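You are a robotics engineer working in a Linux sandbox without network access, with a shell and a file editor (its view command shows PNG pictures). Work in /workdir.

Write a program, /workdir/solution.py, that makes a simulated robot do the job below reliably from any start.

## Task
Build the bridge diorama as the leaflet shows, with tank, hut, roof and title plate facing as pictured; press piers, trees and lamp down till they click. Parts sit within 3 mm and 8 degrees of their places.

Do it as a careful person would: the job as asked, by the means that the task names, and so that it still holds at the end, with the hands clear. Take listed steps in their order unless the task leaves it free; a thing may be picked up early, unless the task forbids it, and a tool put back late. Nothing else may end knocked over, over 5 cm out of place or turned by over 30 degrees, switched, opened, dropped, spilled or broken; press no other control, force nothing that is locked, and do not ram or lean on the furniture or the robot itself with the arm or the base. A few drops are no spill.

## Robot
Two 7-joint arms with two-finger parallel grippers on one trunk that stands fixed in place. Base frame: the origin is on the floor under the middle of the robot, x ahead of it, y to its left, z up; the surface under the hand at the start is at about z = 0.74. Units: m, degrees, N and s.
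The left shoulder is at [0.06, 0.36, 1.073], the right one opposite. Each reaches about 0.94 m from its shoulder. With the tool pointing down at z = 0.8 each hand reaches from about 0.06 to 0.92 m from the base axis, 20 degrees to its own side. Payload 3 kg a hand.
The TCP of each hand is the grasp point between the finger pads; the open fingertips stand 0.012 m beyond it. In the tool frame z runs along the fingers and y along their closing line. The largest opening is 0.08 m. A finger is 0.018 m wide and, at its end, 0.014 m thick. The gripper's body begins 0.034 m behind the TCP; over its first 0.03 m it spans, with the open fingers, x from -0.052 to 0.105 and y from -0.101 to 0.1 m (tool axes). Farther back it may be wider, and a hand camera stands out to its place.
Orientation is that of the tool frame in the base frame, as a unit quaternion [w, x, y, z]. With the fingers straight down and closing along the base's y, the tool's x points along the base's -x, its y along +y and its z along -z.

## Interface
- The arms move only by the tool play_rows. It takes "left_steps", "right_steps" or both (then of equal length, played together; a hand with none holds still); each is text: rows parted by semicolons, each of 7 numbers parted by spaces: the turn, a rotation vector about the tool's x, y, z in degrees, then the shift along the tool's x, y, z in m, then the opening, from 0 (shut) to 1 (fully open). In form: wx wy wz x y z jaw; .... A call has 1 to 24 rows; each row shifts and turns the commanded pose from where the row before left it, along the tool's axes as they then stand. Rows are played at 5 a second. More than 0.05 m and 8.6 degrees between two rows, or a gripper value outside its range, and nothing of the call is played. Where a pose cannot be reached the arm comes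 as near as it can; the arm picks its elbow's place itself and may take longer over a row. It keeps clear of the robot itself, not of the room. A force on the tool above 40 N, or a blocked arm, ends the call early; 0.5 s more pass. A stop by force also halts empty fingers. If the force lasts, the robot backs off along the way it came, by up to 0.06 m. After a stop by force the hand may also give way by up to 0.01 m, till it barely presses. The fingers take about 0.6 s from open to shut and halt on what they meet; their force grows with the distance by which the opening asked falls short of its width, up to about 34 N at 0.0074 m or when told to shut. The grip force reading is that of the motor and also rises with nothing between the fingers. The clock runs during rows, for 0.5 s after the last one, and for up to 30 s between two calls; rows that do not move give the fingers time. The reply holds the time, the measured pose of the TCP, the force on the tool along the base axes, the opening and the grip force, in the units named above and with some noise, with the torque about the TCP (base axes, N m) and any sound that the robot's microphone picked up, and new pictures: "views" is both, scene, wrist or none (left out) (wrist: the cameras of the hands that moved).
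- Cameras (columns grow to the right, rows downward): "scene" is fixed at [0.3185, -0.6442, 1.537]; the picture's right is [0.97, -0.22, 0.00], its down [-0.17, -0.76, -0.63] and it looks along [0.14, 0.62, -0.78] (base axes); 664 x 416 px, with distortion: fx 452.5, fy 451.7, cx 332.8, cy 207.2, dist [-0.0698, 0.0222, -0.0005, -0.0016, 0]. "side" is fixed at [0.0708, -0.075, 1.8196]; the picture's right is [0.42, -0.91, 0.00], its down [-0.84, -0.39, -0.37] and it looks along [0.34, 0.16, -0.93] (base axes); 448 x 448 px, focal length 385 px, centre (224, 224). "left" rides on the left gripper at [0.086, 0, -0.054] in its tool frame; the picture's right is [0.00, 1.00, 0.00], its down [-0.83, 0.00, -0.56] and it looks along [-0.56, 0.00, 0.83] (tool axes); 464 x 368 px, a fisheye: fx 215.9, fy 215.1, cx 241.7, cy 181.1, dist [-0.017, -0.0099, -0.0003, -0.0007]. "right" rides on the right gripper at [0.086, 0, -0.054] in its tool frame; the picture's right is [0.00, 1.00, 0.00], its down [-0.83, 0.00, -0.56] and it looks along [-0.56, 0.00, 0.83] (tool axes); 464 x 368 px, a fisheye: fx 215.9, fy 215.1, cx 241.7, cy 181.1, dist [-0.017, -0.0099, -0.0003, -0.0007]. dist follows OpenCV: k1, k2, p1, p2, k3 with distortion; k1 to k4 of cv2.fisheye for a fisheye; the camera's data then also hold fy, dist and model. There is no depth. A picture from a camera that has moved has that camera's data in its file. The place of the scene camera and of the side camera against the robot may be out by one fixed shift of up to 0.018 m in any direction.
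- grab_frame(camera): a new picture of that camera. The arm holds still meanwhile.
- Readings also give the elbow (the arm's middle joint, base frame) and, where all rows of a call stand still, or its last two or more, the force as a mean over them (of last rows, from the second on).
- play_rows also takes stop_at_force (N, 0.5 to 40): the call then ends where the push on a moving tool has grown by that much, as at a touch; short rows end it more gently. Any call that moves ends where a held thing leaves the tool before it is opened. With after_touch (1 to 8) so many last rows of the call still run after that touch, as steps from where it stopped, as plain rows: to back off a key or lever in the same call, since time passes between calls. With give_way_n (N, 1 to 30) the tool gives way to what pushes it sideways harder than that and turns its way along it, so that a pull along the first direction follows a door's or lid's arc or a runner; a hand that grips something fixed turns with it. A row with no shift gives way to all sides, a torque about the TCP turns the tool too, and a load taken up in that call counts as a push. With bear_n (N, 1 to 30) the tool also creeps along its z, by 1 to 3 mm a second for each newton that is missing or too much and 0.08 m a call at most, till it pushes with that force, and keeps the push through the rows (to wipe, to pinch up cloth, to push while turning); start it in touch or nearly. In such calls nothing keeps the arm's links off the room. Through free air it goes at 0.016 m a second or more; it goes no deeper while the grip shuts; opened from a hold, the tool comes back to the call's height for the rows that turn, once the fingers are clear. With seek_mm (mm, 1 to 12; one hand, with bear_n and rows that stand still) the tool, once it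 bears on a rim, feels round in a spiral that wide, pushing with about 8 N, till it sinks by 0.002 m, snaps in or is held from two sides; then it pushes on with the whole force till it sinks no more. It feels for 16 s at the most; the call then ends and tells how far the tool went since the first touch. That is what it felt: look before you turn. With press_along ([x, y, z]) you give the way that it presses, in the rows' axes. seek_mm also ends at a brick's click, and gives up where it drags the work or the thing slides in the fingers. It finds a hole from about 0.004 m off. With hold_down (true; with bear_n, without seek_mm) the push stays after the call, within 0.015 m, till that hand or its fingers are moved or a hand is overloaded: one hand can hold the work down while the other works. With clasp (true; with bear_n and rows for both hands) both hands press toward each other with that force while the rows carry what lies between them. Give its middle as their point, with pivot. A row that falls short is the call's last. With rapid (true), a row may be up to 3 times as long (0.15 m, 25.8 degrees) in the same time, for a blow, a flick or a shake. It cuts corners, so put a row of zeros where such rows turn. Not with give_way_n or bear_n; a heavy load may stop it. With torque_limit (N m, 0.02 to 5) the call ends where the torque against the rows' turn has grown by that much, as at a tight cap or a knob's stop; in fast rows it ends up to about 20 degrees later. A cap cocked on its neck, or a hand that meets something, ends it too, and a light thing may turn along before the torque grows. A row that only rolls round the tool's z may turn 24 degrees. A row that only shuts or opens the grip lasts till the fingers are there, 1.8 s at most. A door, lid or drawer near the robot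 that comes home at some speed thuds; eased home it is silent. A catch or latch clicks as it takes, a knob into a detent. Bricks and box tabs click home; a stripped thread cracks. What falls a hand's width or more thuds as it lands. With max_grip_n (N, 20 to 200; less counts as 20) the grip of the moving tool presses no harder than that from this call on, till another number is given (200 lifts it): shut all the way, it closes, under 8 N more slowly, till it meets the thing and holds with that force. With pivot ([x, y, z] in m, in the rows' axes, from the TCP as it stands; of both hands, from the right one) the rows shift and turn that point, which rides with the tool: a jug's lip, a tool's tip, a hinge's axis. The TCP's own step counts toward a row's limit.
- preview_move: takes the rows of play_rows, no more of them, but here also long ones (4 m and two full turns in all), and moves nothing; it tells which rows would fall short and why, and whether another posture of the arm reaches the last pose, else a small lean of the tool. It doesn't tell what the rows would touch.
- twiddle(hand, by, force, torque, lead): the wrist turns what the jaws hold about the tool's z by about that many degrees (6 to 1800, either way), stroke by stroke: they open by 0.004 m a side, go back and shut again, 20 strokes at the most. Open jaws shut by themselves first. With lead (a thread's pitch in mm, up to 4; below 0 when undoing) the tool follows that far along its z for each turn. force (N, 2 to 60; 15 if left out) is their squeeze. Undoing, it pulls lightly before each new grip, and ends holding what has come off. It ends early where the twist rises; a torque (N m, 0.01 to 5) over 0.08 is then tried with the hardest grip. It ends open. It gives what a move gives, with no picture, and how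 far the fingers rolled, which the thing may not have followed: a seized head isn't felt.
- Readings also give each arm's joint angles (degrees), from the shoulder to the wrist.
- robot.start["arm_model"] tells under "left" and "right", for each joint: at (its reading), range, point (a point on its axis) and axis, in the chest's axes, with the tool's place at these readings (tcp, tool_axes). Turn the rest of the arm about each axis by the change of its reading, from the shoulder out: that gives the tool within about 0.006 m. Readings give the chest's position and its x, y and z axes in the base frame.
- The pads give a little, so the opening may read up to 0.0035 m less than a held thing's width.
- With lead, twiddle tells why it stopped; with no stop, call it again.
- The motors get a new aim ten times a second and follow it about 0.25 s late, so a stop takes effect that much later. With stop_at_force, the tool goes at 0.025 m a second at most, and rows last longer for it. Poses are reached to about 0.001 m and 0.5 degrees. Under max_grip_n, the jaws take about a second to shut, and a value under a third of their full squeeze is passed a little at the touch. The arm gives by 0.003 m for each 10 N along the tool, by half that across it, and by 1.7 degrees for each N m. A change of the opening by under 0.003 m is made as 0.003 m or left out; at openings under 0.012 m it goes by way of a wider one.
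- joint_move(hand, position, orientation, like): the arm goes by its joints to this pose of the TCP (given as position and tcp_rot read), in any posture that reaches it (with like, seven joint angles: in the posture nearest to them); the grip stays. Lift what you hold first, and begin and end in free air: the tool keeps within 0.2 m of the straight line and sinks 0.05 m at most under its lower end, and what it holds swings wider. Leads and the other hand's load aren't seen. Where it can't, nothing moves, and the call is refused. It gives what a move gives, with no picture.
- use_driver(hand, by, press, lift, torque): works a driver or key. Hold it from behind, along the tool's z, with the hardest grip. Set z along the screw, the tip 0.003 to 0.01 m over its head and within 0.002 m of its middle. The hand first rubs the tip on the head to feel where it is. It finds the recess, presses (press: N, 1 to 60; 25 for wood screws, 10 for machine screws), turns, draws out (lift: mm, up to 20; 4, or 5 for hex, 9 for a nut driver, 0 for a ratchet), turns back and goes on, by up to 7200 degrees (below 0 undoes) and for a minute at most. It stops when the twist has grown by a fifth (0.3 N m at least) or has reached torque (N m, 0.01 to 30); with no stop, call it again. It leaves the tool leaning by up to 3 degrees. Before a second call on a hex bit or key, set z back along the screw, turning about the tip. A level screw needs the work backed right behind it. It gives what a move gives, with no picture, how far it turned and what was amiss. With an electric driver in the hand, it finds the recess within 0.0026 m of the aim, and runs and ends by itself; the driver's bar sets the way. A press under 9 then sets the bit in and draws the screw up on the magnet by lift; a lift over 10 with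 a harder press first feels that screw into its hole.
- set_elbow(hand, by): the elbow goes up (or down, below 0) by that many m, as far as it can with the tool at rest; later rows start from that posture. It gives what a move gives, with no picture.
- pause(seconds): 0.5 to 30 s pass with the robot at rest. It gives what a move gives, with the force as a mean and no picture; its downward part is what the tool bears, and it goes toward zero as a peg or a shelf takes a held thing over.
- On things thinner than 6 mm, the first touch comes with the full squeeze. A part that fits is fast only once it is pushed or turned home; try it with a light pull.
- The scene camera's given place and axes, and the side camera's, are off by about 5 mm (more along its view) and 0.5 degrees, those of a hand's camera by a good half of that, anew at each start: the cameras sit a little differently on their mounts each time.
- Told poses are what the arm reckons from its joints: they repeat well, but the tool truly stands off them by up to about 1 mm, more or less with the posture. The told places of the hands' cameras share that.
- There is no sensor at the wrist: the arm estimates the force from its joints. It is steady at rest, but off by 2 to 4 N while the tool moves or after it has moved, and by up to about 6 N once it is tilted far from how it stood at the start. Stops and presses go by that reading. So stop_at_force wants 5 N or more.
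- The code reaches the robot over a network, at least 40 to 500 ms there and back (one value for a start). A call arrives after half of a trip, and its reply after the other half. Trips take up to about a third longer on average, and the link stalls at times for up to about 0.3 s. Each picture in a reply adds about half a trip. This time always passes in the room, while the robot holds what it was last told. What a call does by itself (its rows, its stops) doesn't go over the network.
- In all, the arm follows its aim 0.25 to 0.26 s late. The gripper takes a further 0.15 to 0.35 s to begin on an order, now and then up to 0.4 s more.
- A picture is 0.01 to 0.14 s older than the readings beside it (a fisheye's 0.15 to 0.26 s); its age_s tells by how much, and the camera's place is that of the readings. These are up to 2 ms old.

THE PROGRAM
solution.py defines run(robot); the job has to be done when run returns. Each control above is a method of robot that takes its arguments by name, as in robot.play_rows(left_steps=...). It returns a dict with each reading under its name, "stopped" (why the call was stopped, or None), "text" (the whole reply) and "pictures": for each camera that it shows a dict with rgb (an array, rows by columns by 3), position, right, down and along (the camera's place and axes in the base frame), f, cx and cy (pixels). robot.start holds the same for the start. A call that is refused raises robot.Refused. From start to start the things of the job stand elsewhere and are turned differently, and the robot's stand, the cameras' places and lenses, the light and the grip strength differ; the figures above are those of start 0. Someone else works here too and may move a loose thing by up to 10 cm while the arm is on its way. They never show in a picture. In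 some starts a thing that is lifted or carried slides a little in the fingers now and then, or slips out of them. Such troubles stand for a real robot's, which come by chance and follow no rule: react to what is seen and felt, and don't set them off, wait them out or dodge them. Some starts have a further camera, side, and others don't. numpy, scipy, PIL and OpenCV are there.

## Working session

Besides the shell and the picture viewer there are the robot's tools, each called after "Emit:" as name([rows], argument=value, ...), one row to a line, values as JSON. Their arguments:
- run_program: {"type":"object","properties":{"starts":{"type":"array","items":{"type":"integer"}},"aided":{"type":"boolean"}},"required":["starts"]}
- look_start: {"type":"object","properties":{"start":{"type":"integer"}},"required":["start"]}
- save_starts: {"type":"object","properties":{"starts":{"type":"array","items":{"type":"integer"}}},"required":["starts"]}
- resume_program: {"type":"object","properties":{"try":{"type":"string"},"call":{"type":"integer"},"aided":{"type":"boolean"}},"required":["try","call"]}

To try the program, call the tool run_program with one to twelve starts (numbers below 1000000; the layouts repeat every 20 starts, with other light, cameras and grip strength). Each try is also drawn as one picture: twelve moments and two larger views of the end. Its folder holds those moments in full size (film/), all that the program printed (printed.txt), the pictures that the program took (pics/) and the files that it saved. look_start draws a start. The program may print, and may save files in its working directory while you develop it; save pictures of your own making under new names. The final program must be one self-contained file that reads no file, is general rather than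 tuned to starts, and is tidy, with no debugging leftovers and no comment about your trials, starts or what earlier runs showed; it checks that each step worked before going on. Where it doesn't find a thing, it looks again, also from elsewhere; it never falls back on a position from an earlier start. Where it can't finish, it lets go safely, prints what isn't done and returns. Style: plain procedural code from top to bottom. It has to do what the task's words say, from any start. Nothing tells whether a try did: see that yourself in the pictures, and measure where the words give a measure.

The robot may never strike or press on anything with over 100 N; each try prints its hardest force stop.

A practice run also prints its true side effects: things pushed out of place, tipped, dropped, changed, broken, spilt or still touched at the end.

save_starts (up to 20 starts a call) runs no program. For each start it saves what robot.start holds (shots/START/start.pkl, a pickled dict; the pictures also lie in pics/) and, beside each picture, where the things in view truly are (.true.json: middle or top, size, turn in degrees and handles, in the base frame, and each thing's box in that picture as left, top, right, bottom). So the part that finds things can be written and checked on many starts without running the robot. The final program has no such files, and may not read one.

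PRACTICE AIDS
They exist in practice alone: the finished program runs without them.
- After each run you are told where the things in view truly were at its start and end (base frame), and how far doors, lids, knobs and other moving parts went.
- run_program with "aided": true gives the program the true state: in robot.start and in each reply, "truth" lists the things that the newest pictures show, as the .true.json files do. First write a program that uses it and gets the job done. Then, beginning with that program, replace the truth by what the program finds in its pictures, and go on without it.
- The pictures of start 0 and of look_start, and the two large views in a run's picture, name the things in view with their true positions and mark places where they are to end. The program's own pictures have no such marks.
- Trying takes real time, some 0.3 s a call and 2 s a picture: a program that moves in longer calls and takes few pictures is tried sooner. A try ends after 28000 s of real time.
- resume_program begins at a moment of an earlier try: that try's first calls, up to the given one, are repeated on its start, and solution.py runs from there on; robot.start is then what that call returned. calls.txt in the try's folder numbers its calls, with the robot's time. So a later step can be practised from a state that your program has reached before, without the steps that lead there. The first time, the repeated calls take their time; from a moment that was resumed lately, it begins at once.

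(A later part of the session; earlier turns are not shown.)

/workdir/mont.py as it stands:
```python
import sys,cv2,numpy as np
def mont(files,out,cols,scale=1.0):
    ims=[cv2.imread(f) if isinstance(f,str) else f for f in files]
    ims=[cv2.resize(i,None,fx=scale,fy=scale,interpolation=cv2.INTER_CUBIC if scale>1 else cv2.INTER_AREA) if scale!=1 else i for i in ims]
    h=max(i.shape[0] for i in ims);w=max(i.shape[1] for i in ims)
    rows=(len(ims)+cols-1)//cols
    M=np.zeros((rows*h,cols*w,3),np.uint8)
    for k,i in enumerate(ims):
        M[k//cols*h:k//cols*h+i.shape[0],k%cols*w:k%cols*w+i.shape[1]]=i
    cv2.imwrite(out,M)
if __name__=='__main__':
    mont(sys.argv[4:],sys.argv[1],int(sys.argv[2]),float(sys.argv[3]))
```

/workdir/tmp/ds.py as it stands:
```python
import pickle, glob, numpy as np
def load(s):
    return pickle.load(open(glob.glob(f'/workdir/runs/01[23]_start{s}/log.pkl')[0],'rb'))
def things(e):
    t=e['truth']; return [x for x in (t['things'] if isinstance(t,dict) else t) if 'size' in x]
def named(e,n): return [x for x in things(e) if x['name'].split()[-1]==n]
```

```bash
cd /workdir; cat src/50_plan.py
```

```text
# ---------------------------------------------------------------- planning

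HOVER, STRAIGHT, PARTED, DRAGGED = 70, 30, 130, 40
LEAST_ROOM = 0.8 * MM
WAY = np.array([0, 8, 18, STRAIGHT, 40, 55, HOVER])
HAND = make_shape([("robot", corners) for corners in (
    prism("y", -102, 102, [(x * s, z) for s in BOTH for x, z in ((20, -34), (32, -50), (32, -105))]),
    box(-54, 0, -20, 20, -90, -42),
    prism("y", -14, 14, [(75, -60), (93, -47), (111, -73), (94, -85)]),
    prism("y", -14, 14, [(25, -85), (80, -66), (94, -85), (25, -105)]))], 8)
FINGER = make_shape([("robot", prism("x", -9, 9, [(0, 12), (14, 12), (16, -6), (0, -6)])),
                     ("robot", prism("x", -11, 11, [(5, -6), (16, -6), (25, -22), (25, -36), (5, -36)]))], 5)
ACROSS = turn("z", 90)


def grips(tips, width, opening, way=UPRIGHT, leans=(0, -15, 15, -30, 30), final=True):
    """Grasps that reach down to the points (mm) with the fingertips, leaning about the closing line."""
    found = []
    for tip, lean, flip in product(tips, leans, (0, 180)):
        height = 12 * math.cos(math.radians(lean)) + 9 * abs(math.sin(math.radians(lean)))
        found.append(Record(pose=shift(*tip) @ way @ shift(z=height) @ turn("y", lean) @ turn("z", flip) @ DOWN,
                            width=width, opening=opening, final=final, cost=final * (lean / 27) ** 2))
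    return found


def tilted_grips(tips, width, opening, leans):
    """Grasps in which a lying part can be stood up."""
    return grips(tips, width, opening, leans=[-lean for lean in leans], final=False)


GRASPS = {
    "pier": grips([(0, 0, 9)], 20, 32, ACROSS) + tilted_grips([(-6.9, -36.3, 19.3), (-6.9, 36.3, 19.3)], 15, 30, [60]),
    "deck": grips([(0, 0, 2)], 56, 68),
    "tank": grips([(-15, 0, 6)], 50, 62),
    "truss": grips([(-38, 0, 28.2), (38, 0, 28.2)], 5, 16),
    "plate": grips([(0, 0, 6)], 76, 80, ACROSS),
    "hut": grips([(0, 0, 14)], 36, 48) + grips([(0, 0, 14)], 36, 48, ACROSS),
    "roof": grips([(0, 0, 4)], 42, 54, ACROSS),
    "tree": grips([(0, 0, 42)], 26, 44) + tilted_grips([(-4, 0, 36.4)], 26, 44, [50, 60]),
    "lamp": grips([(0, 0, 32)], 4, 32) + tilted_grips([(-9, 0, 29.2)], 4, 32, [47])
    + tilted_grips([(-9, 0, 27)], 4, 32, [60]),
}
# Points (mm) round which a part can be pinched to get it out of an awkward place or attitude.
PINCHES = {
    "pier": [(0, y, 10) for y in (-36, -15, 15, 36)], "deck": [(x, 0, 5) for x in (-55, 0, 55)],
    "tank": [(-45, 0, 12), (-18, 0, 14), (12, 0, 12)], "plate": [(x, 0, 5) for x in (-26, 0, 26)],
    "truss": [(x, 0, z) for x in (-42, 0, 42) for z in (4, 30)], "hut": [(0, 0, 9), (0, 0, 25)],
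    "roof": [(0, 0, 9)], "tree": [(0, 0, 44)], "lamp": [(0, 0, 10), (0, 0, 36)],
}


def table_room(tool, grasp):
    tips = np.array(box(-9, 9, -grasp.opening / 2 - 14, grasp.opening / 2 + 14, 0, 12)) * MM
    return min(apply(tool, tips)[:, 2].min() + 3 * MM, apply(tool, HAND.vertices)[:, 2].min()) - TABLE


def hand_room(tool, grasp, points, offsets):
    """Room round the hand at a grasp, shifted by each of the offsets; the fingers need less than the body."""
    local = apply(inv(tool), points[np.linalg.norm(points - apply(tool, (0.02, 0, -0.05)), axis=1) < 0.2])
    local = (local - (offsets @ tool[:3, :3])[:, None]).reshape(-1, 3)
    body = outside(HAND, local[local[:, 2] < -0.02]).min(initial=0.02)
    local = local[(local[:, 2] < 0.03) & (np.abs(local[:, 0]) < 0.03)]
    local[:, 1] = np.abs(local[:, 1])
    local[:, 1] -= np.clip(local[:, 1] - 0.007, grasp.width * MM / 2, grasp.opening * MM / 2)
    return min(body - 1.5 * MM, outside(FINGER, local).min(initial=0.02))


def pinch(kind, pose, tool, back):
    """The grasp of a part between fingers that stand at least so far (mm) back from a tool pose, or None."""
    skin = SHAPES[kind].skin
    local = apply(inv(tool) @ pose, skin) / MM
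    between = local[(np.abs(local[:, 0]) < 11) & (local[:, 2] < 13), 1]
    grasp = Record(width=np.ptp(between), opening=min(80, np.ptp(between) + 12), final=False)
    tool = tool @ shift(y=(between.min() + between.max()) / 2)
    back = max(back, (4.2 - table_room(tool, grasp) / MM) / -tool[2, 2])
    grasp.pose, grasp.cost = inv(pose) @ tool @ shift(z=-back), back / 10
    on_pads = local[(np.abs(local[:, 0]) < 9) & (local[:, 2] + back < 9), 1]
    if (back < 13 and len(on_pads) and grasp.width < min(77, np.ptp(on_pads) + 4)
            and outside(HAND, apply(inv(grasp.pose), skin)).min() > 2 * MM):
        return grasp
    return None


def pinches(kind, pose, crooked=False):
    """Grasps from many sides on a part in any pose; crooked ones also meet its faces at an angle."""
    closings = [unit(line * (1, 1, abs(line[2]) > 0.12)) for line in pose[:3, :3].T if abs(line[2]) < 0.7]
    if SYMMETRY.get(kind, 1) > 2:
        closings = [unit(np.cross(pose[:3, 2], (1e-6, 0, 1)))]
    skews, rolls = ((0, -20, 20, -40, 40), (0, -14, 14)) if crooked else ([0], [0])
    found = []
    for point, closing in product(np.array(PINCHES[kind]) * MM, closings):
        level = unit(np.cross(closing, (0, 0, 1)))
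        centre = frame(apply(pose, point), np.array([level, closing, np.cross(level, closing)]).T)
        for skew, roll, lean, flip, back in product(skews, rolls, (0, -22, 22, -42, 42), (0, 180), (0, 8)):
            tool = centre @ turn("z", skew) @ turn("x", roll) @ turn("y", lean) @ turn("z", flip) @ DOWN
            grasp = pinch(kind, pose, tool, back)
            if grasp and not (found and np.allclose(grasp.pose, found[-1].pose)):
                grasp.cost += (skew / 25) ** 2 + (roll / 12) ** 2 + 20 * math.dist(point, SHAPES[kind].middle)
                found.append(grasp)
    return found


def visits(part, poses, holds, swerve=0):
    """The ways to bring a hand with a grasp to a part in one of these poses, best first.

    The empty hand comes and goes along its fingers, the laden hand upright. With a swerve (mm) the outer
    part of both ways bends away from the shoulder."""
    points = obstacles(part)
    tree, found = cKDTree(points), []
    for hand in HANDS:
        tries = [(pose, grasp) for holder, grasp in holds if holder == hand for pose in poses
                 if table_room(pose @ grasp.pose, grasp) > 4 * MM]
        if not tries:
            continue
        tools = np.array([pose @ grasp.pose for pose, grasp in tries])
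        outward = unit((tools[:, :3, 3] - arms[hand].points[0]) * (1, 1, 0))
        bend = outward[:, None] * (np.maximum(0, WAY - STRAIGHT) * swerve / (HOVER - STRAIGHT))[:, None]
        behind, above = (bend - tools[:, None, :3, 2] * WAY[:, None]) * MM, (bend + np.outer(WAY, (0, 0, 1))) * MM
        q, cost = postures(hand, tools)
        arm_room, hovers = arm_clearance(hand, q, tree), []
        for offsets in (behind, above):
            hover = tools.copy()
            hover[:, :3, 3] += offsets[:, -1]
            q_hover, cost_hover = inverse(hand, hover, q, 14, 0.03)
            cost, arm_room = np.maximum(cost, cost_hover), np.minimum(arm_room, arm_clearance(hand, q_hover, tree))
            hovers.append(list(zip(q_hover, hover)))
        for i in np.flatnonzero(np.isfinite(cost) & (arm_room > 0.01)):
            pose, grasp = tries[i]
            offsets = np.r_[behind[i], above[i]]
            farthest = (apply(tools[i], HAND.vertices).max(0) + offsets.max(0))[:2]
            room = min(hand_room(tools[i], grasp, points, offsets), *((world.back, world.left) - farthest))
            if swerve:
                carried = apply(pose, SHAPES[part.kind].skin[::3]) + above[i, WAY > STRAIGHT, None]
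                room = min(room, tree.query(carried, distance_upper_bound=0.02)[0].min() - 3 * MM)
            if room > LEAST_ROOM:
                line_of_sight = np.linspace((tools[i] @ arms[hand].mount)[:3, 3], apply(pose, SHAPES[part.kind].middle), 20)
                hidden = tree.query(line_of_sight[:15])[0].min() < 4 * MM
                crowding = 3 * math.exp(-room / 0.0025) + 2 * max(0, 1 - arm_room[i] / 0.05)
                variety = world.doubt * world.dice.random()
                found.append(Record(hand=hand, grasp=grasp, pose=pose, behind=hovers[0][i], above=hovers[1][i],
                                    cost=cost[i] + crowding + 5 * hidden + swerve / 50 + variety))
    return sorted(found, key=lambda visit: visit.cost + visit.grasp.cost)


def ways_to_pick(part, poses, grasps):
    """The visits that take up a part with one of these grasps; for a held part, the hold that it is in."""
    if part.hand:
        return [Record(hand=part.hand, grasp=part.grasp, cost=0)]
    holds = list(product(HANDS, grasps))
    return visits(part, poses, holds) or visits(part, poses, holds, swerve=60)


def cheapest(moves):
    """The best of some moves, each being its cost, its first visit and its second."""
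    return min(moves, key=lambda move: move[0], default=(np.inf, None, None))


def pairs(firsts, seconds):
    """The moves that begin with one of the first visits and end with one of the second."""
    return [(first.cost + second.cost + first.grasp.cost, first, second) for first in firsts for second in seconds
            if first.hand == second.hand and first.grasp is second.grasp]


def best_holds(found, count=4):
    """Hands and grasps of each hand's best visits."""
    return [(hand, grasp) for hand in HANDS for grasp in
            list({id(visit.grasp): visit.grasp for visit in found if visit.hand == hand}.values())[:count]]


def free_spots(part, hands):
    """Free places on the table to put a part down, those first that suit these hands."""
    radius = SHAPES[part.kind].radius
    spots = level_grid(world.front + radius + 0.025, world.back - 0.2, -0.5, world.left - 0.15, 0.015).reshape(-1, 3)
    room = cKDTree(obstacles(part)[:, :2]).query(spots[:, :2])[0] - radius
    cost = 0.3 * np.linalg.norm(spots - middle_of(part), axis=1) - 3 * np.minimum(room, 0.08)
    for hand in hands:
        cost += 6 * (np.linalg.norm((spots - arms[hand].points[0])[:, :2], axis=1) - 0.5) ** 2
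    cost[room < 0.015] = np.inf
    while np.isfinite(cost.min()):
        spot = spots[cost.argmin()]
        cost[np.linalg.norm(spots - spot, axis=1) < 0.06] = np.inf
        yield spot


def room_round(part, pose):
    """How far a part in this pose would be from all else on the table."""
    return cKDTree(obstacles(part)).query(apply(pose, SHAPES[part.kind].skin))[0].min()


def can_rest(kind, attitude, grasp):
    """Whether a part can be put on the table in this attitude and grasp."""
    return table_room(resting(kind, attitude, 0, 0) @ grasp.pose, grasp) > 4 * MM


def all_yaws(part, attitude, spot):
    return [resting(part.kind, turn("z", yaw) @ attitude, *spot[:2]) for yaw in range(0, 360, 30)]


def relay(part, attitude, picks, next_holds, further_cost=lambda visit: 0):
    """The best move to a free place, in this attitude, from which one of the next holds can be taken."""
    picks, moves = [visit for visit in picks if can_rest(part.kind, attitude, visit.grasp)], []
    spots = free_spots(part, [picks[0].hand, next_holds[0][0]]) if picks and next_holds else []
    for tried, spot in enumerate(spots):
        if tried >= (3 if cheapest(moves)[0] < np.inf else 25):
            break
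        lays = all_yaws(part, attitude, spot)
        alike = [variants(part.kind, lay)[:1 if attitude is UPRIGHT else None] for lay in lays]
        onward = visits(part, sum(alike, []), next_holds)
        for cost, pick_up, put in pairs(picks, visits(part, lays, best_holds(picks))):
            same = variants(part.kind, put.pose)
            cost += min([visit.cost + further_cost(visit) for visit in onward
                         if np.abs(same - visit.pose).max((1, 2)).min() < 1e-4], default=np.inf)
            moves.append((cost, pick_up, put))
    return cheapest(moves)


def set_aside(part, picks):
    """The best move to a free place, in whatever attitude suits the grasp."""
    moves, attitudes = [], stable_attitudes(SHAPES[part.kind])
    for pick_up, spot in product(picks[:30], list(free_spots(part, HANDS))[:6]):
        attitude = min(attitudes, key=lambda rest: (rest @ pick_up.grasp.pose)[2, 2]
                       - can_rest(part.kind, rest, pick_up.grasp) - 0.5 * (rest[2, 2] > 0.99))
        moves += pairs([pick_up], visits(part, all_yaws(part, attitude, spot), [(pick_up.hand, pick_up.grasp)]))[:1]
        if len(moves) == 4:
            break
    return cheapest(moves)


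def drag_out(part):
    """The best move that draws a part away from its neighbours, with the shut fingertips on its top."""
    skin, points = apply(part.pose, SHAPES[part.kind].skin), obstacles(part)
    tree = cKDTree(points[points[:, 2] > skin[:, 2].min() + 4 * MM])
    top = skin[(skin[:, 2] - 0.5 * np.linalg.norm((skin - middle_of(part))[:, :2], axis=1)).argmax()]
    gains = []
    for bearing in range(0, 360, 20):
        way = turn("z", bearing)[:3, 0] * DRAGGED * MM
        rooms = [tree.query(skin + share * way)[0].min() for share in (0, 0.33, 0.66, 1)]
        if rooms[0] < 0.1 and (skin + 2 * way)[:, 0].min() > world.front:
            gains.append((np.mean(rooms[1:]) - rooms[0], bearing, way))
    moves = []
    for gain, bearing, way in sorted(gains, reverse=True)[:3]:
        touches = []
        for behind, yaw in product((0, 6), range(0, 180, 30)):
            for touch in grips([(-behind, 0, 0)], 0, 0, turn("z", yaw), (0, -15, 15)):
                touch.pose = inv(part.pose) @ frame(top) @ turn("z", bearing) @ touch.pose
                touch.final, touch.cost = False, 3 * touch.cost - behind / 6 - 200 * gain + 6
                touches.append(touch)
        starts = visits(part, [part.pose], list(product(HANDS, touches))) if gain > 4 * MM else []
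        moves += pairs(starts, visits(part, [frame(way) @ part.pose], best_holds(starts)))
    return cheapest(moves)


def hand_points(grasp):
    """Points on the hand and its fingers in a grasp, in the part's axes."""
    finger = np.concatenate([FINGER.skin + (0, span * MM / 2, 0) for span in (grasp.width, grasp.opening)])
    return apply(grasp.pose, np.r_[HAND.skin, finger, finger * (1, -1, 1)])


def meeting(part, picks):
    """The best move that passes a part to the other hand in mid-air, into a grasp in which it can be stood up."""
    takes = pinches(part.kind, on_table(0, 0))
    tree, moves = cKDTree(obstacles(part)), []
    spots = list(free_spots(part, HANDS))[:3]
    for pick_up in picks if spots else []:
        giver, given, taker = pick_up.hand, pick_up.grasp, other(pick_up.hand)
        points, apart_enough = hand_points(given), []
        for take in takes:
            parting = np.r_[np.outer(WAY, -take.pose[:3, 2]), np.outer(WAY, given.pose[:3, 2])] * MM
            room = hand_room(take.pose, take, points, parting)
            apart_enough += [(take.cost - 100 * room, take)] * int(room > 5 * MM)
        for cost, take in sorted(apart_enough, key=lambda entry: entry[0])[:2]:
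            poses = [shift(z=240) @ frame(spot) @ turn("z", yaw * SIDE[taker]) @ turn("y", -pitch)
                     @ turn("z", roll) @ DOWN @ inv(given.pose)
                     for spot, yaw, pitch, roll in product(spots, (50, 90), (20, 50, 80), range(0, 360, 30))]
            q, giving = postures(giver, poses @ given.pose)
            q_take, taking = postures(taker, poses @ take.pose)
            waits = poses @ take.pose @ shift(z=-PARTED)
            q_wait, waiting = inverse(taker, waits, q_take, 14, 0.03)
            q_left, leaving = inverse(giver, poses @ given.pose @ shift(z=-PARTED), q, 14, 0.03)
            room = np.minimum(arm_clearance(taker, q_wait, tree, True, q), arm_clearance(giver, q_left, tree, True, q_take))
            costs = np.maximum(giving, leaving) + np.maximum(taking, waiting) + np.where(room > 0.01, 0.03 / room, np.inf)
            i = costs.argmin()
            moves.append((costs[i] + cost + pick_up.cost + given.cost, pick_up,
                          Record(hand=giver, above=(q[i], poses[i] @ given.pose), pose=poses[i],
                                 taker=Record(hand=taker, grasp=take, behind=(q_wait[i], waits[i])))))
        if sum(move[0] < np.inf for move in moves) > 4:
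            break
    return cheapest(moves)


def aside_options(part):
    """The best moves to a free place: with a square pinch, with a crooked one and by dragging."""
    for surcharge, crooked in ((16, False), (20, True)):
        picks = ways_to_pick(part, [part.pose], pinches(part.kind, part.pose, crooked))
        yield "aside", surcharge, set_aside(part, picks)
    if part.examined:
        yield "drag", 30, drag_out(part)


def move_options(part, goal):
    """The best move of each sort toward a goal, the simplest sort first: its ending, a surcharge and the move."""
    kind, grasps = part.kind, GRASPS[part.kind]
    finals = visits(part, variants(kind, goal), [hold for hold in product(HANDS, grasps) if hold[1].final])
    if not finals:
        return
    least = finals[0].cost + finals[0].grasp.cost

    def stand(picks):
        return relay(part, UPRIGHT, picks, best_holds(finals),
                     lambda visit: cheapest(pairs([visit], finals))[0] - visit.cost - least)

    picks = ways_to_pick(part, variants(kind, part.pose), grasps)
    cost, pick_up, put = cheapest(pairs(picks, finals))
    yield "insert", 0, (cost - least, pick_up, put)
    yield "lay", 2, stand(picks)
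    picks = ways_to_pick(part, [part.pose], pinches(kind, part.pose))
    yield "lay", 3, stand(picks)
    for rest in USUAL_RESTS.get(kind, [])[1:] if picks else []:
        lying = min(variants(kind, rest), key=lambda attitude: (attitude @ picks[0].grasp.pose)[2, 2])
        standing_holds = [hold for hold in product(HANDS, grasps) if can_rest(kind, UPRIGHT, hold[1])]
        yield "lay", 4, relay(part, lying, picks, standing_holds)
    if not part.hand:
        yield "pass", 7, meeting(part, picks)
    yield from aside_options(part)


def plan_move(part, goal):
    """What a part's next move is to end with, and its two visits; without a goal it is only moved aside."""
    least, plan = np.inf, (None, None, None)
    for ending, surcharge, (cost, pick_up, put) in aside_options(part) if goal is None else move_options(part, goal):
        if cost + surcharge < least:
            least, plan = cost + surcharge, (ending, pick_up, put)
        if least < surcharge + 4:
            break
    return plan


def pick_cost(part):
    """The cost of the easiest way to pinch a part where it lies."""
    for crooked in (False, True):
        picks = ways_to_pick(part, [part.pose], pinches(part.kind, part.pose, crooked))
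        if picks:
            return picks[0].cost + picks[0].grasp.cost
    return np.inf


def gets_boxed_in(part):
    """Whether a part will be hard to take up once the steps before its own are done."""
    last = max(number for number, (kind, *_) in enumerate(STEPS) if kind == part.kind)
    built = np.concatenate([apply(world.base.pose @ shift(*place), SHAPES[kind].skin) for kind, *place in STEPS[:last]])
    if cKDTree(built).query(middle_of(part))[0] > 0.15:
        return False
    clutter, cost_now = world.clutter, pick_cost(part)
    world.clutter = np.r_[clutter, built]
    cost_then = pick_cost(part)
    world.clutter = clutter
    return cost_then > cost_now + 2
```

```bash
cd /workdir; cat src/60_handle.py; cat dev/debug.py; cat dev/rep.py
```

```text
# ---------------------------------------------------------------- handling

NEAR = 14
MOST_PUSH = 35
# A part that stops higher than this (mm) over its seat stands on a rim.
ENTERED = {"pier": 3.2, "tree": 4, "lamp": 4, "tank": 1.9}
# Where to try a part next (mm), along the camera's line of sight and across it.
TAPS = sorted(product(np.arange(-2, 3) * 0.9, repeat=2), key=lambda tap: math.hypot(tap[0], 1.2 * tap[1]))[:15]


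def gap(hand):
    return world.reading[hand + "_finger_gap"] / MM


def push(hand):
    return world.reading[hand + "_contact_force"][2]


def check_grip(part):
    if gap(part.hand) < 1:
        raise Trouble(f"the {part.kind} is not in the fingers")


def distrust_grasp(part):
    """Makes a held part go by way of the table, where it is looked at and taken afresh."""
    part.grasp, part.askew = Record(**vars(part.grasp)), True


def has_turned(part):
    return abs(gap(part.hand) - part.span) > 2.5


def let_go(part):
    hand = part.hand
    part.pose = tool_pose(hand) @ inv(part.held)
    part.hand = arms[hand].load = None
    set_jaws(hand, part.grasp.opening)


def close_on(part, hand, grasp, tool):
    """Takes the open fingers the last way to a part and shuts them on it."""
    glide(hand, tool @ shift(z=-STRAIGHT), rest=0)
    if glide(hand, tool, stop_at_force=12) and apart(tool_pose(hand), tool)[0] > 2:
        part.lost = not part.hand
        raise Trouble(f"the fingers met something beside the {part.kind}")
    set_jaws(hand, 0)
    if not max(1, (grasp.width - 5) * grasp.final) < gap(hand) < grasp.width + 4:
        set_jaws(hand, grasp.opening)
        part.lost = not part.hand
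        raise Trouble(f"the fingers did not close on the {part.kind}")


def take_up(part, hand, grasp):
    part.hand, part.grasp, part.held, part.span = hand, grasp, grasp.pose, gap(hand)
    part.examined = part.askew = False
    arms[hand].load = part


def pick(part, visit):
    """Finds a part afresh from above it and lifts it; False if it lies too differently for this visit."""
    hand, grasp = visit.hand, visit.grasp
    travel(hand, *visit.behind)
    set_jaws(hand, grasp.opening)
    views = [snapshot(hand)]
    check_neighbours(part, views[0])
    if not spot_again(part, views):
        part.lost = True
        raise Trouble(f"the {part.kind} is not where it was")
    make_sure(part, views)
    pose = nearest_variant(part.kind, part.pose, visit.pose)
    tool = pose @ grasp.pose
    way_in = -np.outer(WAY[WAY <= STRAIGHT], tool[:3, 2]) * MM
    if len(views) > 1 or max(apart(pose, visit.pose)) > 8 or hand_room(tool, grasp, obstacles(part), way_in) < 0:
        return False
    close_on(part, hand, grasp, tool)
    take_up(part, hand, grasp)
    if glide(hand, shift(z=STRAIGHT) @ tool, pose @ inv(visit.pose) @ visit.above[1]):
        raise Trouble(f"the {part.kind} is caught")
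    check_grip(part)
    return True


def look_at_load(part):
    """A picture by which the held part's place in the fingers is measured; it may have slid far down."""
    part.held = part.grasp.pose
    view = snapshot(part.hand)
    check_grip(part)
    level = unit(np.cross(view.tool[:3, 1], (0, 0, 1)))
    axes = np.array([level, np.cross((0, 0, 1), level), (0, 0, 1)]).T
    quality, pose = rank(part, [part.pose], [view], IN_FINGERS, axes)[0]
    slid_quality, slid = rank(part, [shift(z=-depth) @ part.pose for depth in (5, 9, 13)], [view], IN_FINGERS, axes)[0]
    part.pose = slid if slid_quality > quality + 0.07 else pose
    part.held = inv(part.pose) @ view.tool
    return view


def withdraw(part):
    """Lets a part go and takes the hand away along its fingers."""
    hand = part.hand
    let_go(part)
    glide(hand, arms[hand].aim @ shift(z=-STRAIGHT), arms[hand].aim @ shift(z=-HOVER))


def lay(part, visit, any_way=False):
    """Puts the held part down on the table; if any way will do, it has to be looked at afterwards."""
    hand = visit.hand
    travel(hand, *visit.above)
    check_neighbours(part, look_at_load(part))
    any_way = any_way or part.askew or has_turned(part)
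    if not visits(part, [visit.pose], [(hand, visit.grasp)]) or room_round(part, visit.pose) < 3 * MM:
        raise Trouble(f"the place for the {part.kind} is no longer free")
    tool = visit.pose @ part.held
    glide(hand, shift(z=STRAIGHT) @ tool, rest=0)
    touched = glide(hand, shift(z=4) @ tool, rest=0, stop_at_force=10)
    if touched and not any_way and apart(tool_pose(hand), tool)[0] > 12:
        world.clutter = np.r_[world.clutter, apply(visit.pose, SHAPES[part.kind].skin)]
        raise Trouble(f"something is in the {part.kind}'s way")
    if not (touched and any_way):
        glide(hand, shift(z=-1.5 if visit.pose[2, 2] > 0.99 else -0.7) @ tool, step=0.002, stop_at_force=8)
    withdraw(part)
    part.pose, part.lost, part.sure = visit.pose, any_way, not part.tumbled


def drag(part, start, end):
    """Sets the shut fingertips lightly on a part and draws it along; it has to be looked at afterwards."""
    hand, tool = start.hand, start.pose @ start.grasp.pose
    travel(hand, *start.above)
    set_jaws(hand, 0)
    part.lost = True
    if not glide(hand, shift(z=10) @ tool, rest=0, stop_at_force=10):
        glide(hand, shift(z=-4) @ tool, step=0.002, stop_at_force=6)
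        pressed = shift(z=-1.5) @ tool_pose(hand)
        glide(hand, pressed)
        glide(hand, end.pose @ inv(start.pose) @ pressed, step=0.003, rest=3, stop_at_force=15)
        part.pose = end.pose
    glide(hand, shift(z=HOVER) @ arms[hand].aim)


def hand_over(part, visit):
    """Passes the held part to the other hand."""
    giver, taker, opening = visit.hand, visit.taker, part.grasp.opening
    travel(giver, *visit.above)
    look_at_load(part)
    arms[taker.hand].parked = False
    set_jaws(taker.hand, taker.grasp.opening)
    follow_route(taker.hand, *taker.behind)
    check_grip(part)
    close_on(part, taker.hand, taker.grasp, part.pose @ taker.grasp.pose)
    arms[giver].load = None
    take_up(part, taker.hand, taker.grasp)
    set_jaws(giver, opening)
    glide(giver, arms[giver].aim @ shift(z=-STRAIGHT), arms[giver].aim @ shift(z=-PARTED))
    check_grip(part)


def line_up(part, seat, tap=(0, 0)):
    """Holds a part just over its seat, as one picture shows the two."""
    view = look_at_load(part)
    follow_base([view])
    across = unit(view.tool[:3, 1] * (1, 1, 0))
    aside = frame((tap[0] * np.cross(across, (0, 0, 1)) + tap[1] * across + (0, 0, NEAR)) * MM)
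    tool = aside @ world.base.pose @ seat @ part.held
    if has_turned(part) or glide(part.hand, tool @ inv(view.tool) @ arms[part.hand].aim, stop_at_force=10):
        distrust_grasp(part)
        raise Trouble(f"the {part.kind} is askew in the fingers, or something is in its way")


def height_over(part, seat):
    return (inv(world.base.pose @ seat) @ tool_pose(part.hand) @ inv(part.held))[2, 3] / MM


def press(hand, unloaded):
    """Presses down harder and harder until there is a click; tells whether there was."""
    for _ in range(9):
        if "snap" in world.heard or push(hand) - unloaded > MOST_PUSH - 2:
            break
        glide(hand, shift(z=-min(2.5, (MOST_PUSH - push(hand) + unloaded) / 2.6)) @ arms[hand].aim, rest=2)
    return "snap" in world.heard


def press_on_top(part, hand):
    """Presses a seated part down with the shut fingertips; tells whether it clicks."""
    top = apply(part.pose, (0, 0, 20 * MM if part.kind == "pier" else SHAPES[part.kind].vertices[:, 2].max()))
    tool = frame(top, arms[hand].aim[:3, :3]) @ shift(z=-12)
    set_jaws(hand, 0)
    glide(hand, shift(z=NEAR) @ tool)
    unloaded = push(hand)
    glide(hand, shift(z=-3) @ tool, step=0.002, stop_at_force=8)
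    clicked = press(hand, unloaded)
    glide(hand, shift(z=HOVER - 20) @ tool)
    return clicked


def insert(part, seat, visit):
    """Lowers the held part into its seat by light taps, presses it home if it is to click, and checks it."""
    hand = visit.hand
    travel(hand, *visit.above)
    seat = nearest_variant(part.kind, seat, inv(world.base.pose) @ visit.pose)
    line_up(part, seat)
    for tap in TAPS:
        line_up(part, seat, tap)
        world.heard, unloaded, over = "", push(hand), arms[hand].aim
        glide(hand, shift(z=-NEAR - 5) @ over, step=0.002, stop_at_force=8)
        if height_over(part, seat) < ENTERED.get(part.kind, 2.2) or "snap" in world.heard:
            break
        glide(hand, over)
    else:
        distrust_grasp(part)
        raise Trouble(f"the {part.kind} does not go into its place")
    part.clicked = part.kind in CLICKING and press(hand, unloaded)
    if push(hand) - unloaded > 6:
        glide(hand, shift(z=(push(hand) - unloaded - 4) / 2.6) @ arms[hand].aim)
    withdraw(part)
    part.seat, part.pose = seat, world.base.pose @ seat
    if part.kind in CLICKING and not part.clicked:
        part.clicked = press_on_top(part, hand)
    if not part.clicked and not is_seated(part, hand, doubtful=tap not in TAPS[:3]):
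        raise Trouble(f"the {part.kind} does not sit right")


def recover(trouble):
    """Brings the working hand up into free air, and notes a part that it has lost."""
    print(f"Setback: {trouble}.")
    for hand in sorted(HANDS, key=lambda hand: bool(arms[hand].load)):
        arm, part = arms[hand], arms[hand].load
        if part:
            arm.load = None
            play(hand, [np.zeros(6)] * 3)
            arm.load = part
            if gap(hand) < 1:
                let_go(part)
                part.pose, part.lost = resting(part.kind, frame(axes=part.pose[:3, :3]), *middle_of(part)[:2]), True
        if not arm.parked and not arm.load and not arms[other(hand)].parked:
            glide(hand, arm.aim @ shift(z=-HOVER))
        if not arm.parked and arm.aim[2, 3] < TABLE + 0.11:
            back = shift(z=STRAIGHT) @ arm.aim if arm.load else arm.aim @ shift(z=-STRAIGHT)
            glide(hand, back, shift(z=HOVER - STRAIGHT) @ back)

# ================================================================ DEBUG (development only)
import pickle as _pk, time as _tm, traceback as _tb, copy as _cp
np.set_printoptions(precision=1, suppress=True, linewidth=200)
_D = Record(n=0, truth=[], now=[], log=[], depth=0, calls=0)
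def _kind(x):
    n = x['name'].split()[-1]; n = {'model': 'tank'}.get(n, n)
    if x['name'] == 'diorama leaflet': return 'leaflet'
    return n if n in SHAPES and n != 'leaflet' else None
def _err(t):
    c = [x for x in _D.truth if _kind(x) == t.kind]
    if not c: return '(no truth)'
    m = middle_of(t); x = min(c, key=lambda x: np.linalg.norm(np.array(x['centre']) - m))
    tilt = math.degrees(math.acos(np.clip(t.pose[2, 2], -1, 1)))
    yaw = math.degrees(math.atan2(t.pose[1, 0], t.pose[0, 0])); n = 360 / SYMMETRY.get(t.kind, 1)
    dy = f"yaw {(yaw - x['yaw'] + n / 2) % n - n / 2:.1f}" if tilt < 45 and n > 40 else ''
    return f"est-true {(m - x['centre']) / MM} {dy} tilt {tilt:.1f}/{x['tilt']}"
def _seat(t):
    c = [x for x in _D.truth if _kind(x) == t.kind]; b = [x for x in _D.truth if _kind(x) == 'base']
    if not c or not b: return ''
    x = min(c, key=lambda x: np.linalg.norm(np.array(x['centre']) - middle_of(t))); b = b[0]
    p = apply(inv(on_table(*b['centre'][:2], b['yaw'])), x['centre']) / MM
    return f"TRUE on base {p[:2]} foot {(x['foot_top_z'][0] - TABLE) / MM:.1f} mid {p[2]:.1f} yaw {(x['yaw'] - b['yaw'] + 180) % 360 - 180:.1f} tilt {x['tilt']}"
_F = open('log.txt', 'w')
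_print = print
def print(*a):
    _print(*a, file=_F, flush=True); _print(*a) if not str(a[0]).startswith('[') else None
def _say(*a): print(f"[{_D.calls} {world.reading['time']:.0f}s p{_D.n}]", *a)
class _Spy:
    def __init__(s, r): s.r = r; s.start = r.start; s.Refused = r.Refused
    def __getattr__(s, name):
        def call(**k):
            _D.calls += 1
            try: r = getattr(s.r, name)(**k)
            except s.Refused as e: _say('  REFUSED', name, e); raise
            t = r.get('truth', []); _D.now = t['things'] if isinstance(t, dict) else t
            if name == 'grab_frame':
                t = r.get('truth', []); _D.truth = t['things'] if isinstance(t, dict) else t; _D.n += 1
                p = dict(r['pictures'][k['camera']]); p['rgb'] = cv2.imencode('.png', p['rgb'])[1]
                _D.log.append(dict(hand=k['camera'], pic=p, truth=_D.truth, call=_D.calls, stack=[f.name for f in _tb.extract_stack()][-7:-2],
                                   reading={a: b for a, b in world.reading.items() if a not in ('pictures', 'text', 'truth', 'arm_model')},
                                   things=[_cp.deepcopy(vars(t)) for t in world.things]))
            if (r.get('stopped') and 'as much as was asked' not in r['stopped']) or r.get('heard', 'snap') != 'snap': _say('  ', name, 'stopped:', r.get('stopped'), 'heard:', r.get('heard'))
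            if getattr(world, 'leaflet', None) and name != 'grab_frame':
                for h in HANDS:
                    if not arms[h].parked:
                        c, rad = arm_balls(h, np.radians(r[h + '_joint angles'])[None]); d = outside(SHAPES['leaflet'], apply(inv(world.leaflet.pose), c[0, :12])).min(1) - rad[:12]
                        if d.min() < 0.004: _say('  CLOSE to leaflet', name, h, d.argmin(), round(d.min() / MM, 1))
            if 'seek_mm' in k: _say('  SEEK', r['text'].split('chest axes')[-1][-260:].replace('\n', ' '))
            return r
        return call
def _wrap(name, after):
    f = globals()[name]
    def g(*a, **k):
        t = _tm.process_time(); r = f(*a, **k); after(r, _tm.process_time() - t, *a, **k); return r
    globals()[name] = g
def _vis(v): return f"{v.hand[0]} {v.cost:.1f}" + (f" w{v.grasp.width} tilt{math.degrees(math.acos(min(1, -(v.pose @ v.grasp.pose)[2, 2]))):.0f} at {v.pose[:2, 3] / MM}" if hasattr(v, 'pose') else ' held')
def _sv(r, t):
    _say(f'survey cpu {t:.0f}', [x.kind for x in world.things], {h: ((inv(arms[h].told_mount) @ arms[h].mount)[:3, 3] / MM) for h in HANDS})
_wrap('survey', _sv)
_wrap('plan_move', lambda r, t, p, g: _say(f'PLAN {p.kind} cpu {t:.1f}:', r[0], *([_vis(r[1]), f'gcost {r[1].grasp.cost:.1f}', '>', _vis(r[2]) if r[0] != 'pass' else ''] if r[0] else [])))
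_wrap('spot_again', lambda r, t, p, v: _say(f'  spot {p.kind} {r} cpu {t:.1f}', _err(p)))
_wrap('settle_facing', lambda r, t, p, v: _say(f'  facing {r}', _err(p)) if p.kind in LOOKALIKES else None)
_wrap('pick', lambda r, t, p, v: _say(f'  pick {r} gap {gap(v.hand):.1f}'))
_wrap('look_at_load', lambda v, t, p: _say(f'  load gap {v.gap:.1f} slid {(p.pose[:3, 3] - (v.tool @ inv(p.grasp.pose))[:3, 3]) / MM}', _err(p)))
_wrap('follow_base', lambda r, t, v: _say('    base', _err(world.base)))
def _tap(r, t, p, s):
    c = [x for x in _D.now if _kind(x) == p.kind]; b = [x for x in _D.now if _kind(x) == 'base']; o = ''
    if c and b:
        x = min(c, key=lambda x: np.linalg.norm(np.array(x['centre']) - apply(world.base.pose @ s, SHAPES[p.kind].middle))); b = b[0]
        B = on_table(*b['centre'][:2], b['yaw']); e = (apply(inv(B), x['centre']) - apply(s, SHAPES[p.kind].middle)) / MM
        ty = unit(tool_pose(p.hand)[:3, 1] * (1, 1, 0)); w = B[:3, :3] @ e
        o = f"TRUE off base-axes {e} tap-axes [{w @ np.cross(ty, (0, 0, 1)):.1f} {w @ ty:.1f}] yaw {(x['yaw'] - b['yaw'] + 45) % 90 - 45:.1f} tilt {x['tilt']}"
    _say(f'    TAP {p.kind} height {r:.1f} F', np.array(world.reading[p.hand + '_contact_force']), o)
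_wrap('height_over', _tap)
_wrap('press', lambda r, t, h, u: _say(f'    press {r} F {push(h) - u:.1f} (unloaded {u})'))
_wrap('sits_right', lambda r, t, p, v: _say(f'  SITS {p.kind} {r}', _err(p), _seat(p)))
_wrap('is_seated', lambda r, t, p, h, doubtful: _say(f'  SEATED {p.kind} {r}', _seat(p)))
_wrap('examine', lambda r, t, p, at: _say(f'  examined {p.kind} {r} cpu {t:.0f} at {at[:2] / MM}', _err(p)))
_wrap('hand_over', lambda r, t, p, v: _say(f'  handed over, gap {gap(p.hand):.1f}'))
_wrap('set_jaws', lambda r, t, h, mm: _say(f'    shut {h} gap {gap(h):.1f}') if mm == 0 else None)
_run = run
def run(robot):
    try: _run(_Spy(robot))
    except Exception: print(_tb.format_exc())
    _say('END cpu', round(_tm.process_time()))
    _pk.dump(dict(log=_D.log, start={k: v for k, v in robot.start.items() if k != 'pictures'}, pics=robot.start['pictures'],
                  arms={h: dict(mount=arms[h].mount, white=getattr(arms[h], 'white', None)) for h in HANDS},
                  world={k: getattr(world, k, None) for k in ('front', 'back', 'left', 'right', 'clutter')}, final=[vars(t) for t in world.things]), open('dbg.pkl', 'wb'))
_wrap('calibrate_on_base', lambda r, t, v: _say(f'  calibrated {r}', _err(world.base)))
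_wrap('look_for', lambda r, t, k, v: _say(f'  look_for {k}', _err(r) if r else None))
_recover = recover
def recover(t):
    if not isinstance(t, Trouble): print('EXC ' + _tb.format_exc())
    _recover(t)
_wrap('gets_boxed_in', lambda r, t, p: _say(f'  BOXED {p.kind}') if r else None)
# replay harness for debug runs
exec(open('/workdir/dev/off.py').read())
def open_run(name):
    d=pickle.load(open(f'/workdir/runs/{name}/dbg.pkl','rb')); set_up(Record(start=dict(d['start'],pictures=d['pics'])))
    for h in HANDS: arms[h].mount=d['arms'][h]['mount']; arms[h].white=d['arms'][h]['white']
    for k,v in d['world'].items(): setattr(world,k,v)
    return d['log']
def enter(e):
    world.reading=e['reading']; p=dict(e['pic']); p['rgb']=cv2.imdecode(p['rgb'],1)
    v=make_view(e['hand'],p); v.e=e; import copy
    world.things=[Record(**{"tumbled":False,**copy.deepcopy(t)}) for t in e["things"]]
    for h in HANDS: arms[h].load=None
    for t in world.things:
        if t.hand: t.pose=v.tool@inv(getattr(t,'held',t.grasp.pose)); arms[t.hand].load=t
    if len(world.things)>1: world.base,world.leaflet=world.things[:2]
    return v
def truth_of(e,t):
    c=[x for x in e['truth'] if kind_of(x)==t.kind]
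    return min(c,key=lambda x:np.linalg.norm(np.array(x['centre'])-middle_of(t))) if c else None
def caller(e): return '/'.join(x for x in e['stack'] if x not in('g','snapshot','call'))
def from_pics(run,name,gap=49.5):
    import json
    p=json.load(open(f'/workdir/runs/{run}/pics/{name}.json')); p['rgb']=cv2.imread(f'/workdir/runs/{run}/pics/{name}.png')[...,::-1]
    h=name.split('_')[1]; tool=told_camera(p)@inv(arms[h].told_mount)
    world.reading={h+'_position':tool[:3,3],h+'_finger_gap':gap*MM}
    return make_view(h,p)
```

```bash
cd /workdir; cat dev/off.py | head -60; grep -n "SITS\|SEATED plate" runs/032_start83/log.txt | head -30; grep -n "SITS plate False" -B12 -A8 runs/032_start83/log.txt | cut -c1-220 | head -60
```

```text
# offline harness: exec sources, load dataset views
import sys,glob; sys.path[:0]=['/workdir','/workdir/tmp','/workdir/dev']
for f in sorted(glob.glob('/workdir/src/*.py')): exec(compile(open(f).read(),f,'exec'))
from ds import load,things as tthings,named
from mont import mont
import pickle,time
np.set_printoptions(precision=2,suppress=True,linewidth=200)
KIND={'diorama base':'base','bridge pier':'pier','bridge deck':'deck','bridge truss':'truss','forest green model':'tank','title plate':'plate','model tree':'tree'}
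def kind_of(x):
    n=x['name'].split()[-1]; n={'model':'tank'}.get(n,n)
    if x['name']=='diorama leaflet': return 'leaflet'
    return n if n in SHAPES and n!='leaflet' else None
def true_thing(x):
    k=kind_of(x); c=np.array(x['centre'])
    if x['tilt']>45:
        T=frame(c)@turn('z',x['yaw']+180)@turn('y',x['tilt'])@frame(-SHAPES[k].middle)
        if k=='pier': T[2,3]=TABLE+.010
        if k=='tree': T[2,3]=TABLE+.013
    else: T=on_table(c[0],c[1],x['yaw'])
    return Record(kind=k,name=k,pose=T,hand=None,truth=x)
def true_things(e): return [true_thing(x) for x in tthings(e) if kind_of(x) in SHAPES]
def open_start(s):
    d=load(s); set_up(Record(start=dict(d['start'],pictures=d['pics']))); vs=[]
    for e in d['log']:
        world.reading=e['reading']; v=make_view(e['hand'],e['pic']); v.tag=e['tag']; v.e=e; vs.append(v)
    return vs
def crop(v,tgt,half,n=400):
    p=camera(v)[:3,3]; d=np.array(tgt)-p; L=np.linalg.norm(d); d/=L
    r=unit(np.cross(d,camera(v)[:3,1]*-1)); u=np.cross(d,r)
    g=(np.arange(n)-n/2+.5)/(n/2)*half
    uv=project(v,np.array(tgt)+g[None,:,None]*r+g[:,None,None]*u).astype(np.float32)
    im=cv2.remap(v.rgb[...,::-1].copy(),uv,None,cv2.INTER_CUBIC)
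    im=np.clip(255*(im.clip(0)/255)**.7,0,255).astype(np.uint8)
    def to(P):
        Q=P-p; return np.c_[Q@r,Q@u]/(Q@d)[:,None]*L/half*n/2+n/2-.5
    return im,to
def dots(im,xy,col=(255,0,255),s=2):
    for x,y in np.round(xy).astype(int):
        if 0<=x<im.shape[1] and 0<=y<im.shape[0]: im[y:y+s,x:x+s]=col
GRID=np.stack(np.meshgrid(np.arange(464.),np.arange(368.)),-1)
def whiten(vs):
    for h in HANDS:
        px=[]
        for v in vs:
            if v.hand==h and v.tag=='survey':
                uv=GRID[::4,::4].reshape(-1,2); P=on_level(v,rays(v,uv)); ok=usable(v,uv)&(P[:,0]>.42)&(P[:,0]<.7)&(abs(P[:,1])<.55)
                px.append(v.rgb[::4,::4].reshape(-1,3)[ok])
        px=np.concatenate(px); arms[h].white=np.median(px,0)
        for _ in range(2):
            t=tones(Record(hand=h),px); arms[h].white=px[(np.hypot(t[0],t[1])<.015)&(t[2]>-.4)].mean(0)
def set_world(e):
    world.things=true_things(e)
    for i,t in enumerate(world.things): t.name=t.kind+str(i)
    return world.things
def show(v,t,half=None,n=400):
    sh=SHAPES[t.kind]; im,to=crop(v,apply(t.pose,sh.middle),half or sh.radius*1.1,n)
    P,sl,off,w=edge_misfit(v,t,2)
    if len(P): dots(im,to(P[w>.3]),(255,0,255)); dots(im,to(P[w<=.3]),(0,255,255))
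    return im
233:[690 1158s p119]   SEATED plate True TRUE on base [ -0.8 -72.1] foot 14.0 mid 23.0 yaw 0.0 tilt 0
383:[1192 2010s p199]   SITS roof True est-true [-0.8 -0.4  0.6] yaw -0.3 tilt 0.0/0 TRUE on base [120.1  56.8] foot 69.0 mid 80.0 yaw -180.0 tilt 0
385:[1192 2010s p199]   SITS plate False est-true [-0.3 -0.1  1.3] yaw -0.2 tilt 0.6/0 TRUE on base [ -0.8 -72.1] foot 14.0 mid 23.0 yaw 0.0 tilt 0
386:[1192 2010s p199]   SITS truss True est-true [-0.4  0.  -0.2] yaw 0.7 tilt 0.0/0 TRUE on base [  0.1 -36.1] foot 34.0 mid 51.0 yaw -1.0 tilt 0
387:[1192 2010s p199]   SITS truss True est-true [-1.5 -0.6 -0.2] yaw -0.3 tilt 0.0/0 TRUE on base [-0.1 37.1] foot 34.0 mid 51.0 yaw 0.0 tilt 0
389:[1192 2010s p199]   SITS tank True est-true [-1.1 -0.5  0.1] yaw 0.7 tilt 0.0/0 TRUE on base [7.  0.6] foot 42.0 mid 58.0 yaw -1.0 tilt 0
432:[1336 2316s p243]   SITS roof True est-true [-0.5 -0.3  0.6] yaw -0.3 tilt 0.0/0 TRUE on base [120.1  56.8] foot 69.0 mid 80.0 yaw -180.0 tilt 0
433:[1336 2316s p243]   SITS truss True est-true [-0.1  0.1 -0.2] yaw 0.7 tilt 0.0/0 TRUE on base [  0.1 -36.1] foot 34.0 mid 51.0 yaw -1.0 tilt 0
434:[1336 2316s p243]   SITS truss True est-true [-1.2 -0.4 -0.2] yaw -0.3 tilt 0.0/0 TRUE on base [-0.1 37.1] foot 34.0 mid 51.0 yaw 0.0 tilt 0
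436:[1336 2316s p243]   SITS tank True est-true [-0.8 -0.4  0.1] yaw 0.7 tilt 0.0/0 TRUE on base [7.  0.6] foot 42.0 mid 58.0 yaw -1.0 tilt 0
373-[1158 1961s p193]   spot tree True cpu 0.9 est-true [ 0.1 -0.4  0.5]  tilt 0.0/0
374-[1161 1967s p193]     shut left gap 26.0
375-[1162 1968s p193]   pick True gap 26.0
376-[1167 1976s p194]   load gap 26.0 slid [ 0.  -0.1  0.5] est-true [-0.3 -0.6 -0. ]  tilt 0.3/0
377-[1167 1976s p194]     base est-true [-0.4 -0.5  0.5] yaw -0.3 tilt 0.0/0
378-[1170 1980s p195]   load gap 26.0 slid [0.1 0.  0.7] est-true [-0.4 -0.3  1. ]  tilt 0.2/0
379-[1170 1980s p195]     base est-true [-0.3 -0.8  0.5] yaw -0.2 tilt 0.0/0
380-[1172 1984s p195]     TAP tree height 1.6 F [-1.2 -0.3  0.5] TRUE off base-axes [-0.1  0.5  1.5] tap-axes [-0.3 0.4] yaw -29.0 tilt 0
381-[1175 1988s p195]     press True F 16.4 (unloaded -0.5)
382-[1192 2010s p199]     base est-true [-0.4 -0.3  0.5] yaw -0.3 tilt 0.0/0
383-[1192 2010s p199]   SITS roof True est-true [-0.8 -0.4  0.6] yaw -0.3 tilt 0.0/0 TRUE on base [120.1  56.8] foot 69.0 mid 80.0 yaw -180.0 tilt 0
384-[1192 2010s p199]   facing True est-true [ 1.4 -0.2 -0.1] yaw 179.7 tilt 19.7/0
385:[1192 2010s p199]   SITS plate False est-true [-0.3 -0.1  1.3] yaw -0.2 tilt 0.6/0 TRUE on base [ -0.8 -72.1] foot 14.0 mid 23.0 yaw 0.0 tilt 0
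386-[1192 2010s p199]   SITS truss True est-true [-0.4  0.  -0.2] yaw 0.7 tilt 0.0/0 TRUE on base [  0.1 -36.1] foot 34.0 mid 51.0 yaw -1.0 tilt 0
387-[1192 2010s p199]   SITS truss True est-true [-1.5 -0.6 -0.2] yaw -0.3 tilt 0.0/0 TRUE on base [-0.1 37.1] foot 34.0 mid 51.0 yaw 0.0 tilt 0
388-[1192 2010s p199]   facing True est-true [-0.9  0.3  0.1] yaw 0.4 tilt 0.0/0
389-[1192 2010s p199]   SITS tank True est-true [-1.1 -0.5  0.1] yaw 0.7 tilt 0.0/0 TRUE on base [7.  0.6] foot 42.0 mid 58.0 yaw -1.0 tilt 0
390-[1205 2044s p203]   facing True est-true [ 0.6 -0.1 -0.1] yaw -0.3 tilt 5.9/0
391-[1205 2044s p203]   examined plate True cpu 12 at [314.7  54.9] est-true [ 0.6 -0.1 -0.1] yaw -0.3 tilt 5.9/0
392-[1205 2044s p203] PLAN plate cpu 0.6: None
393-Setback: no hand can bring the plate to its place.
```

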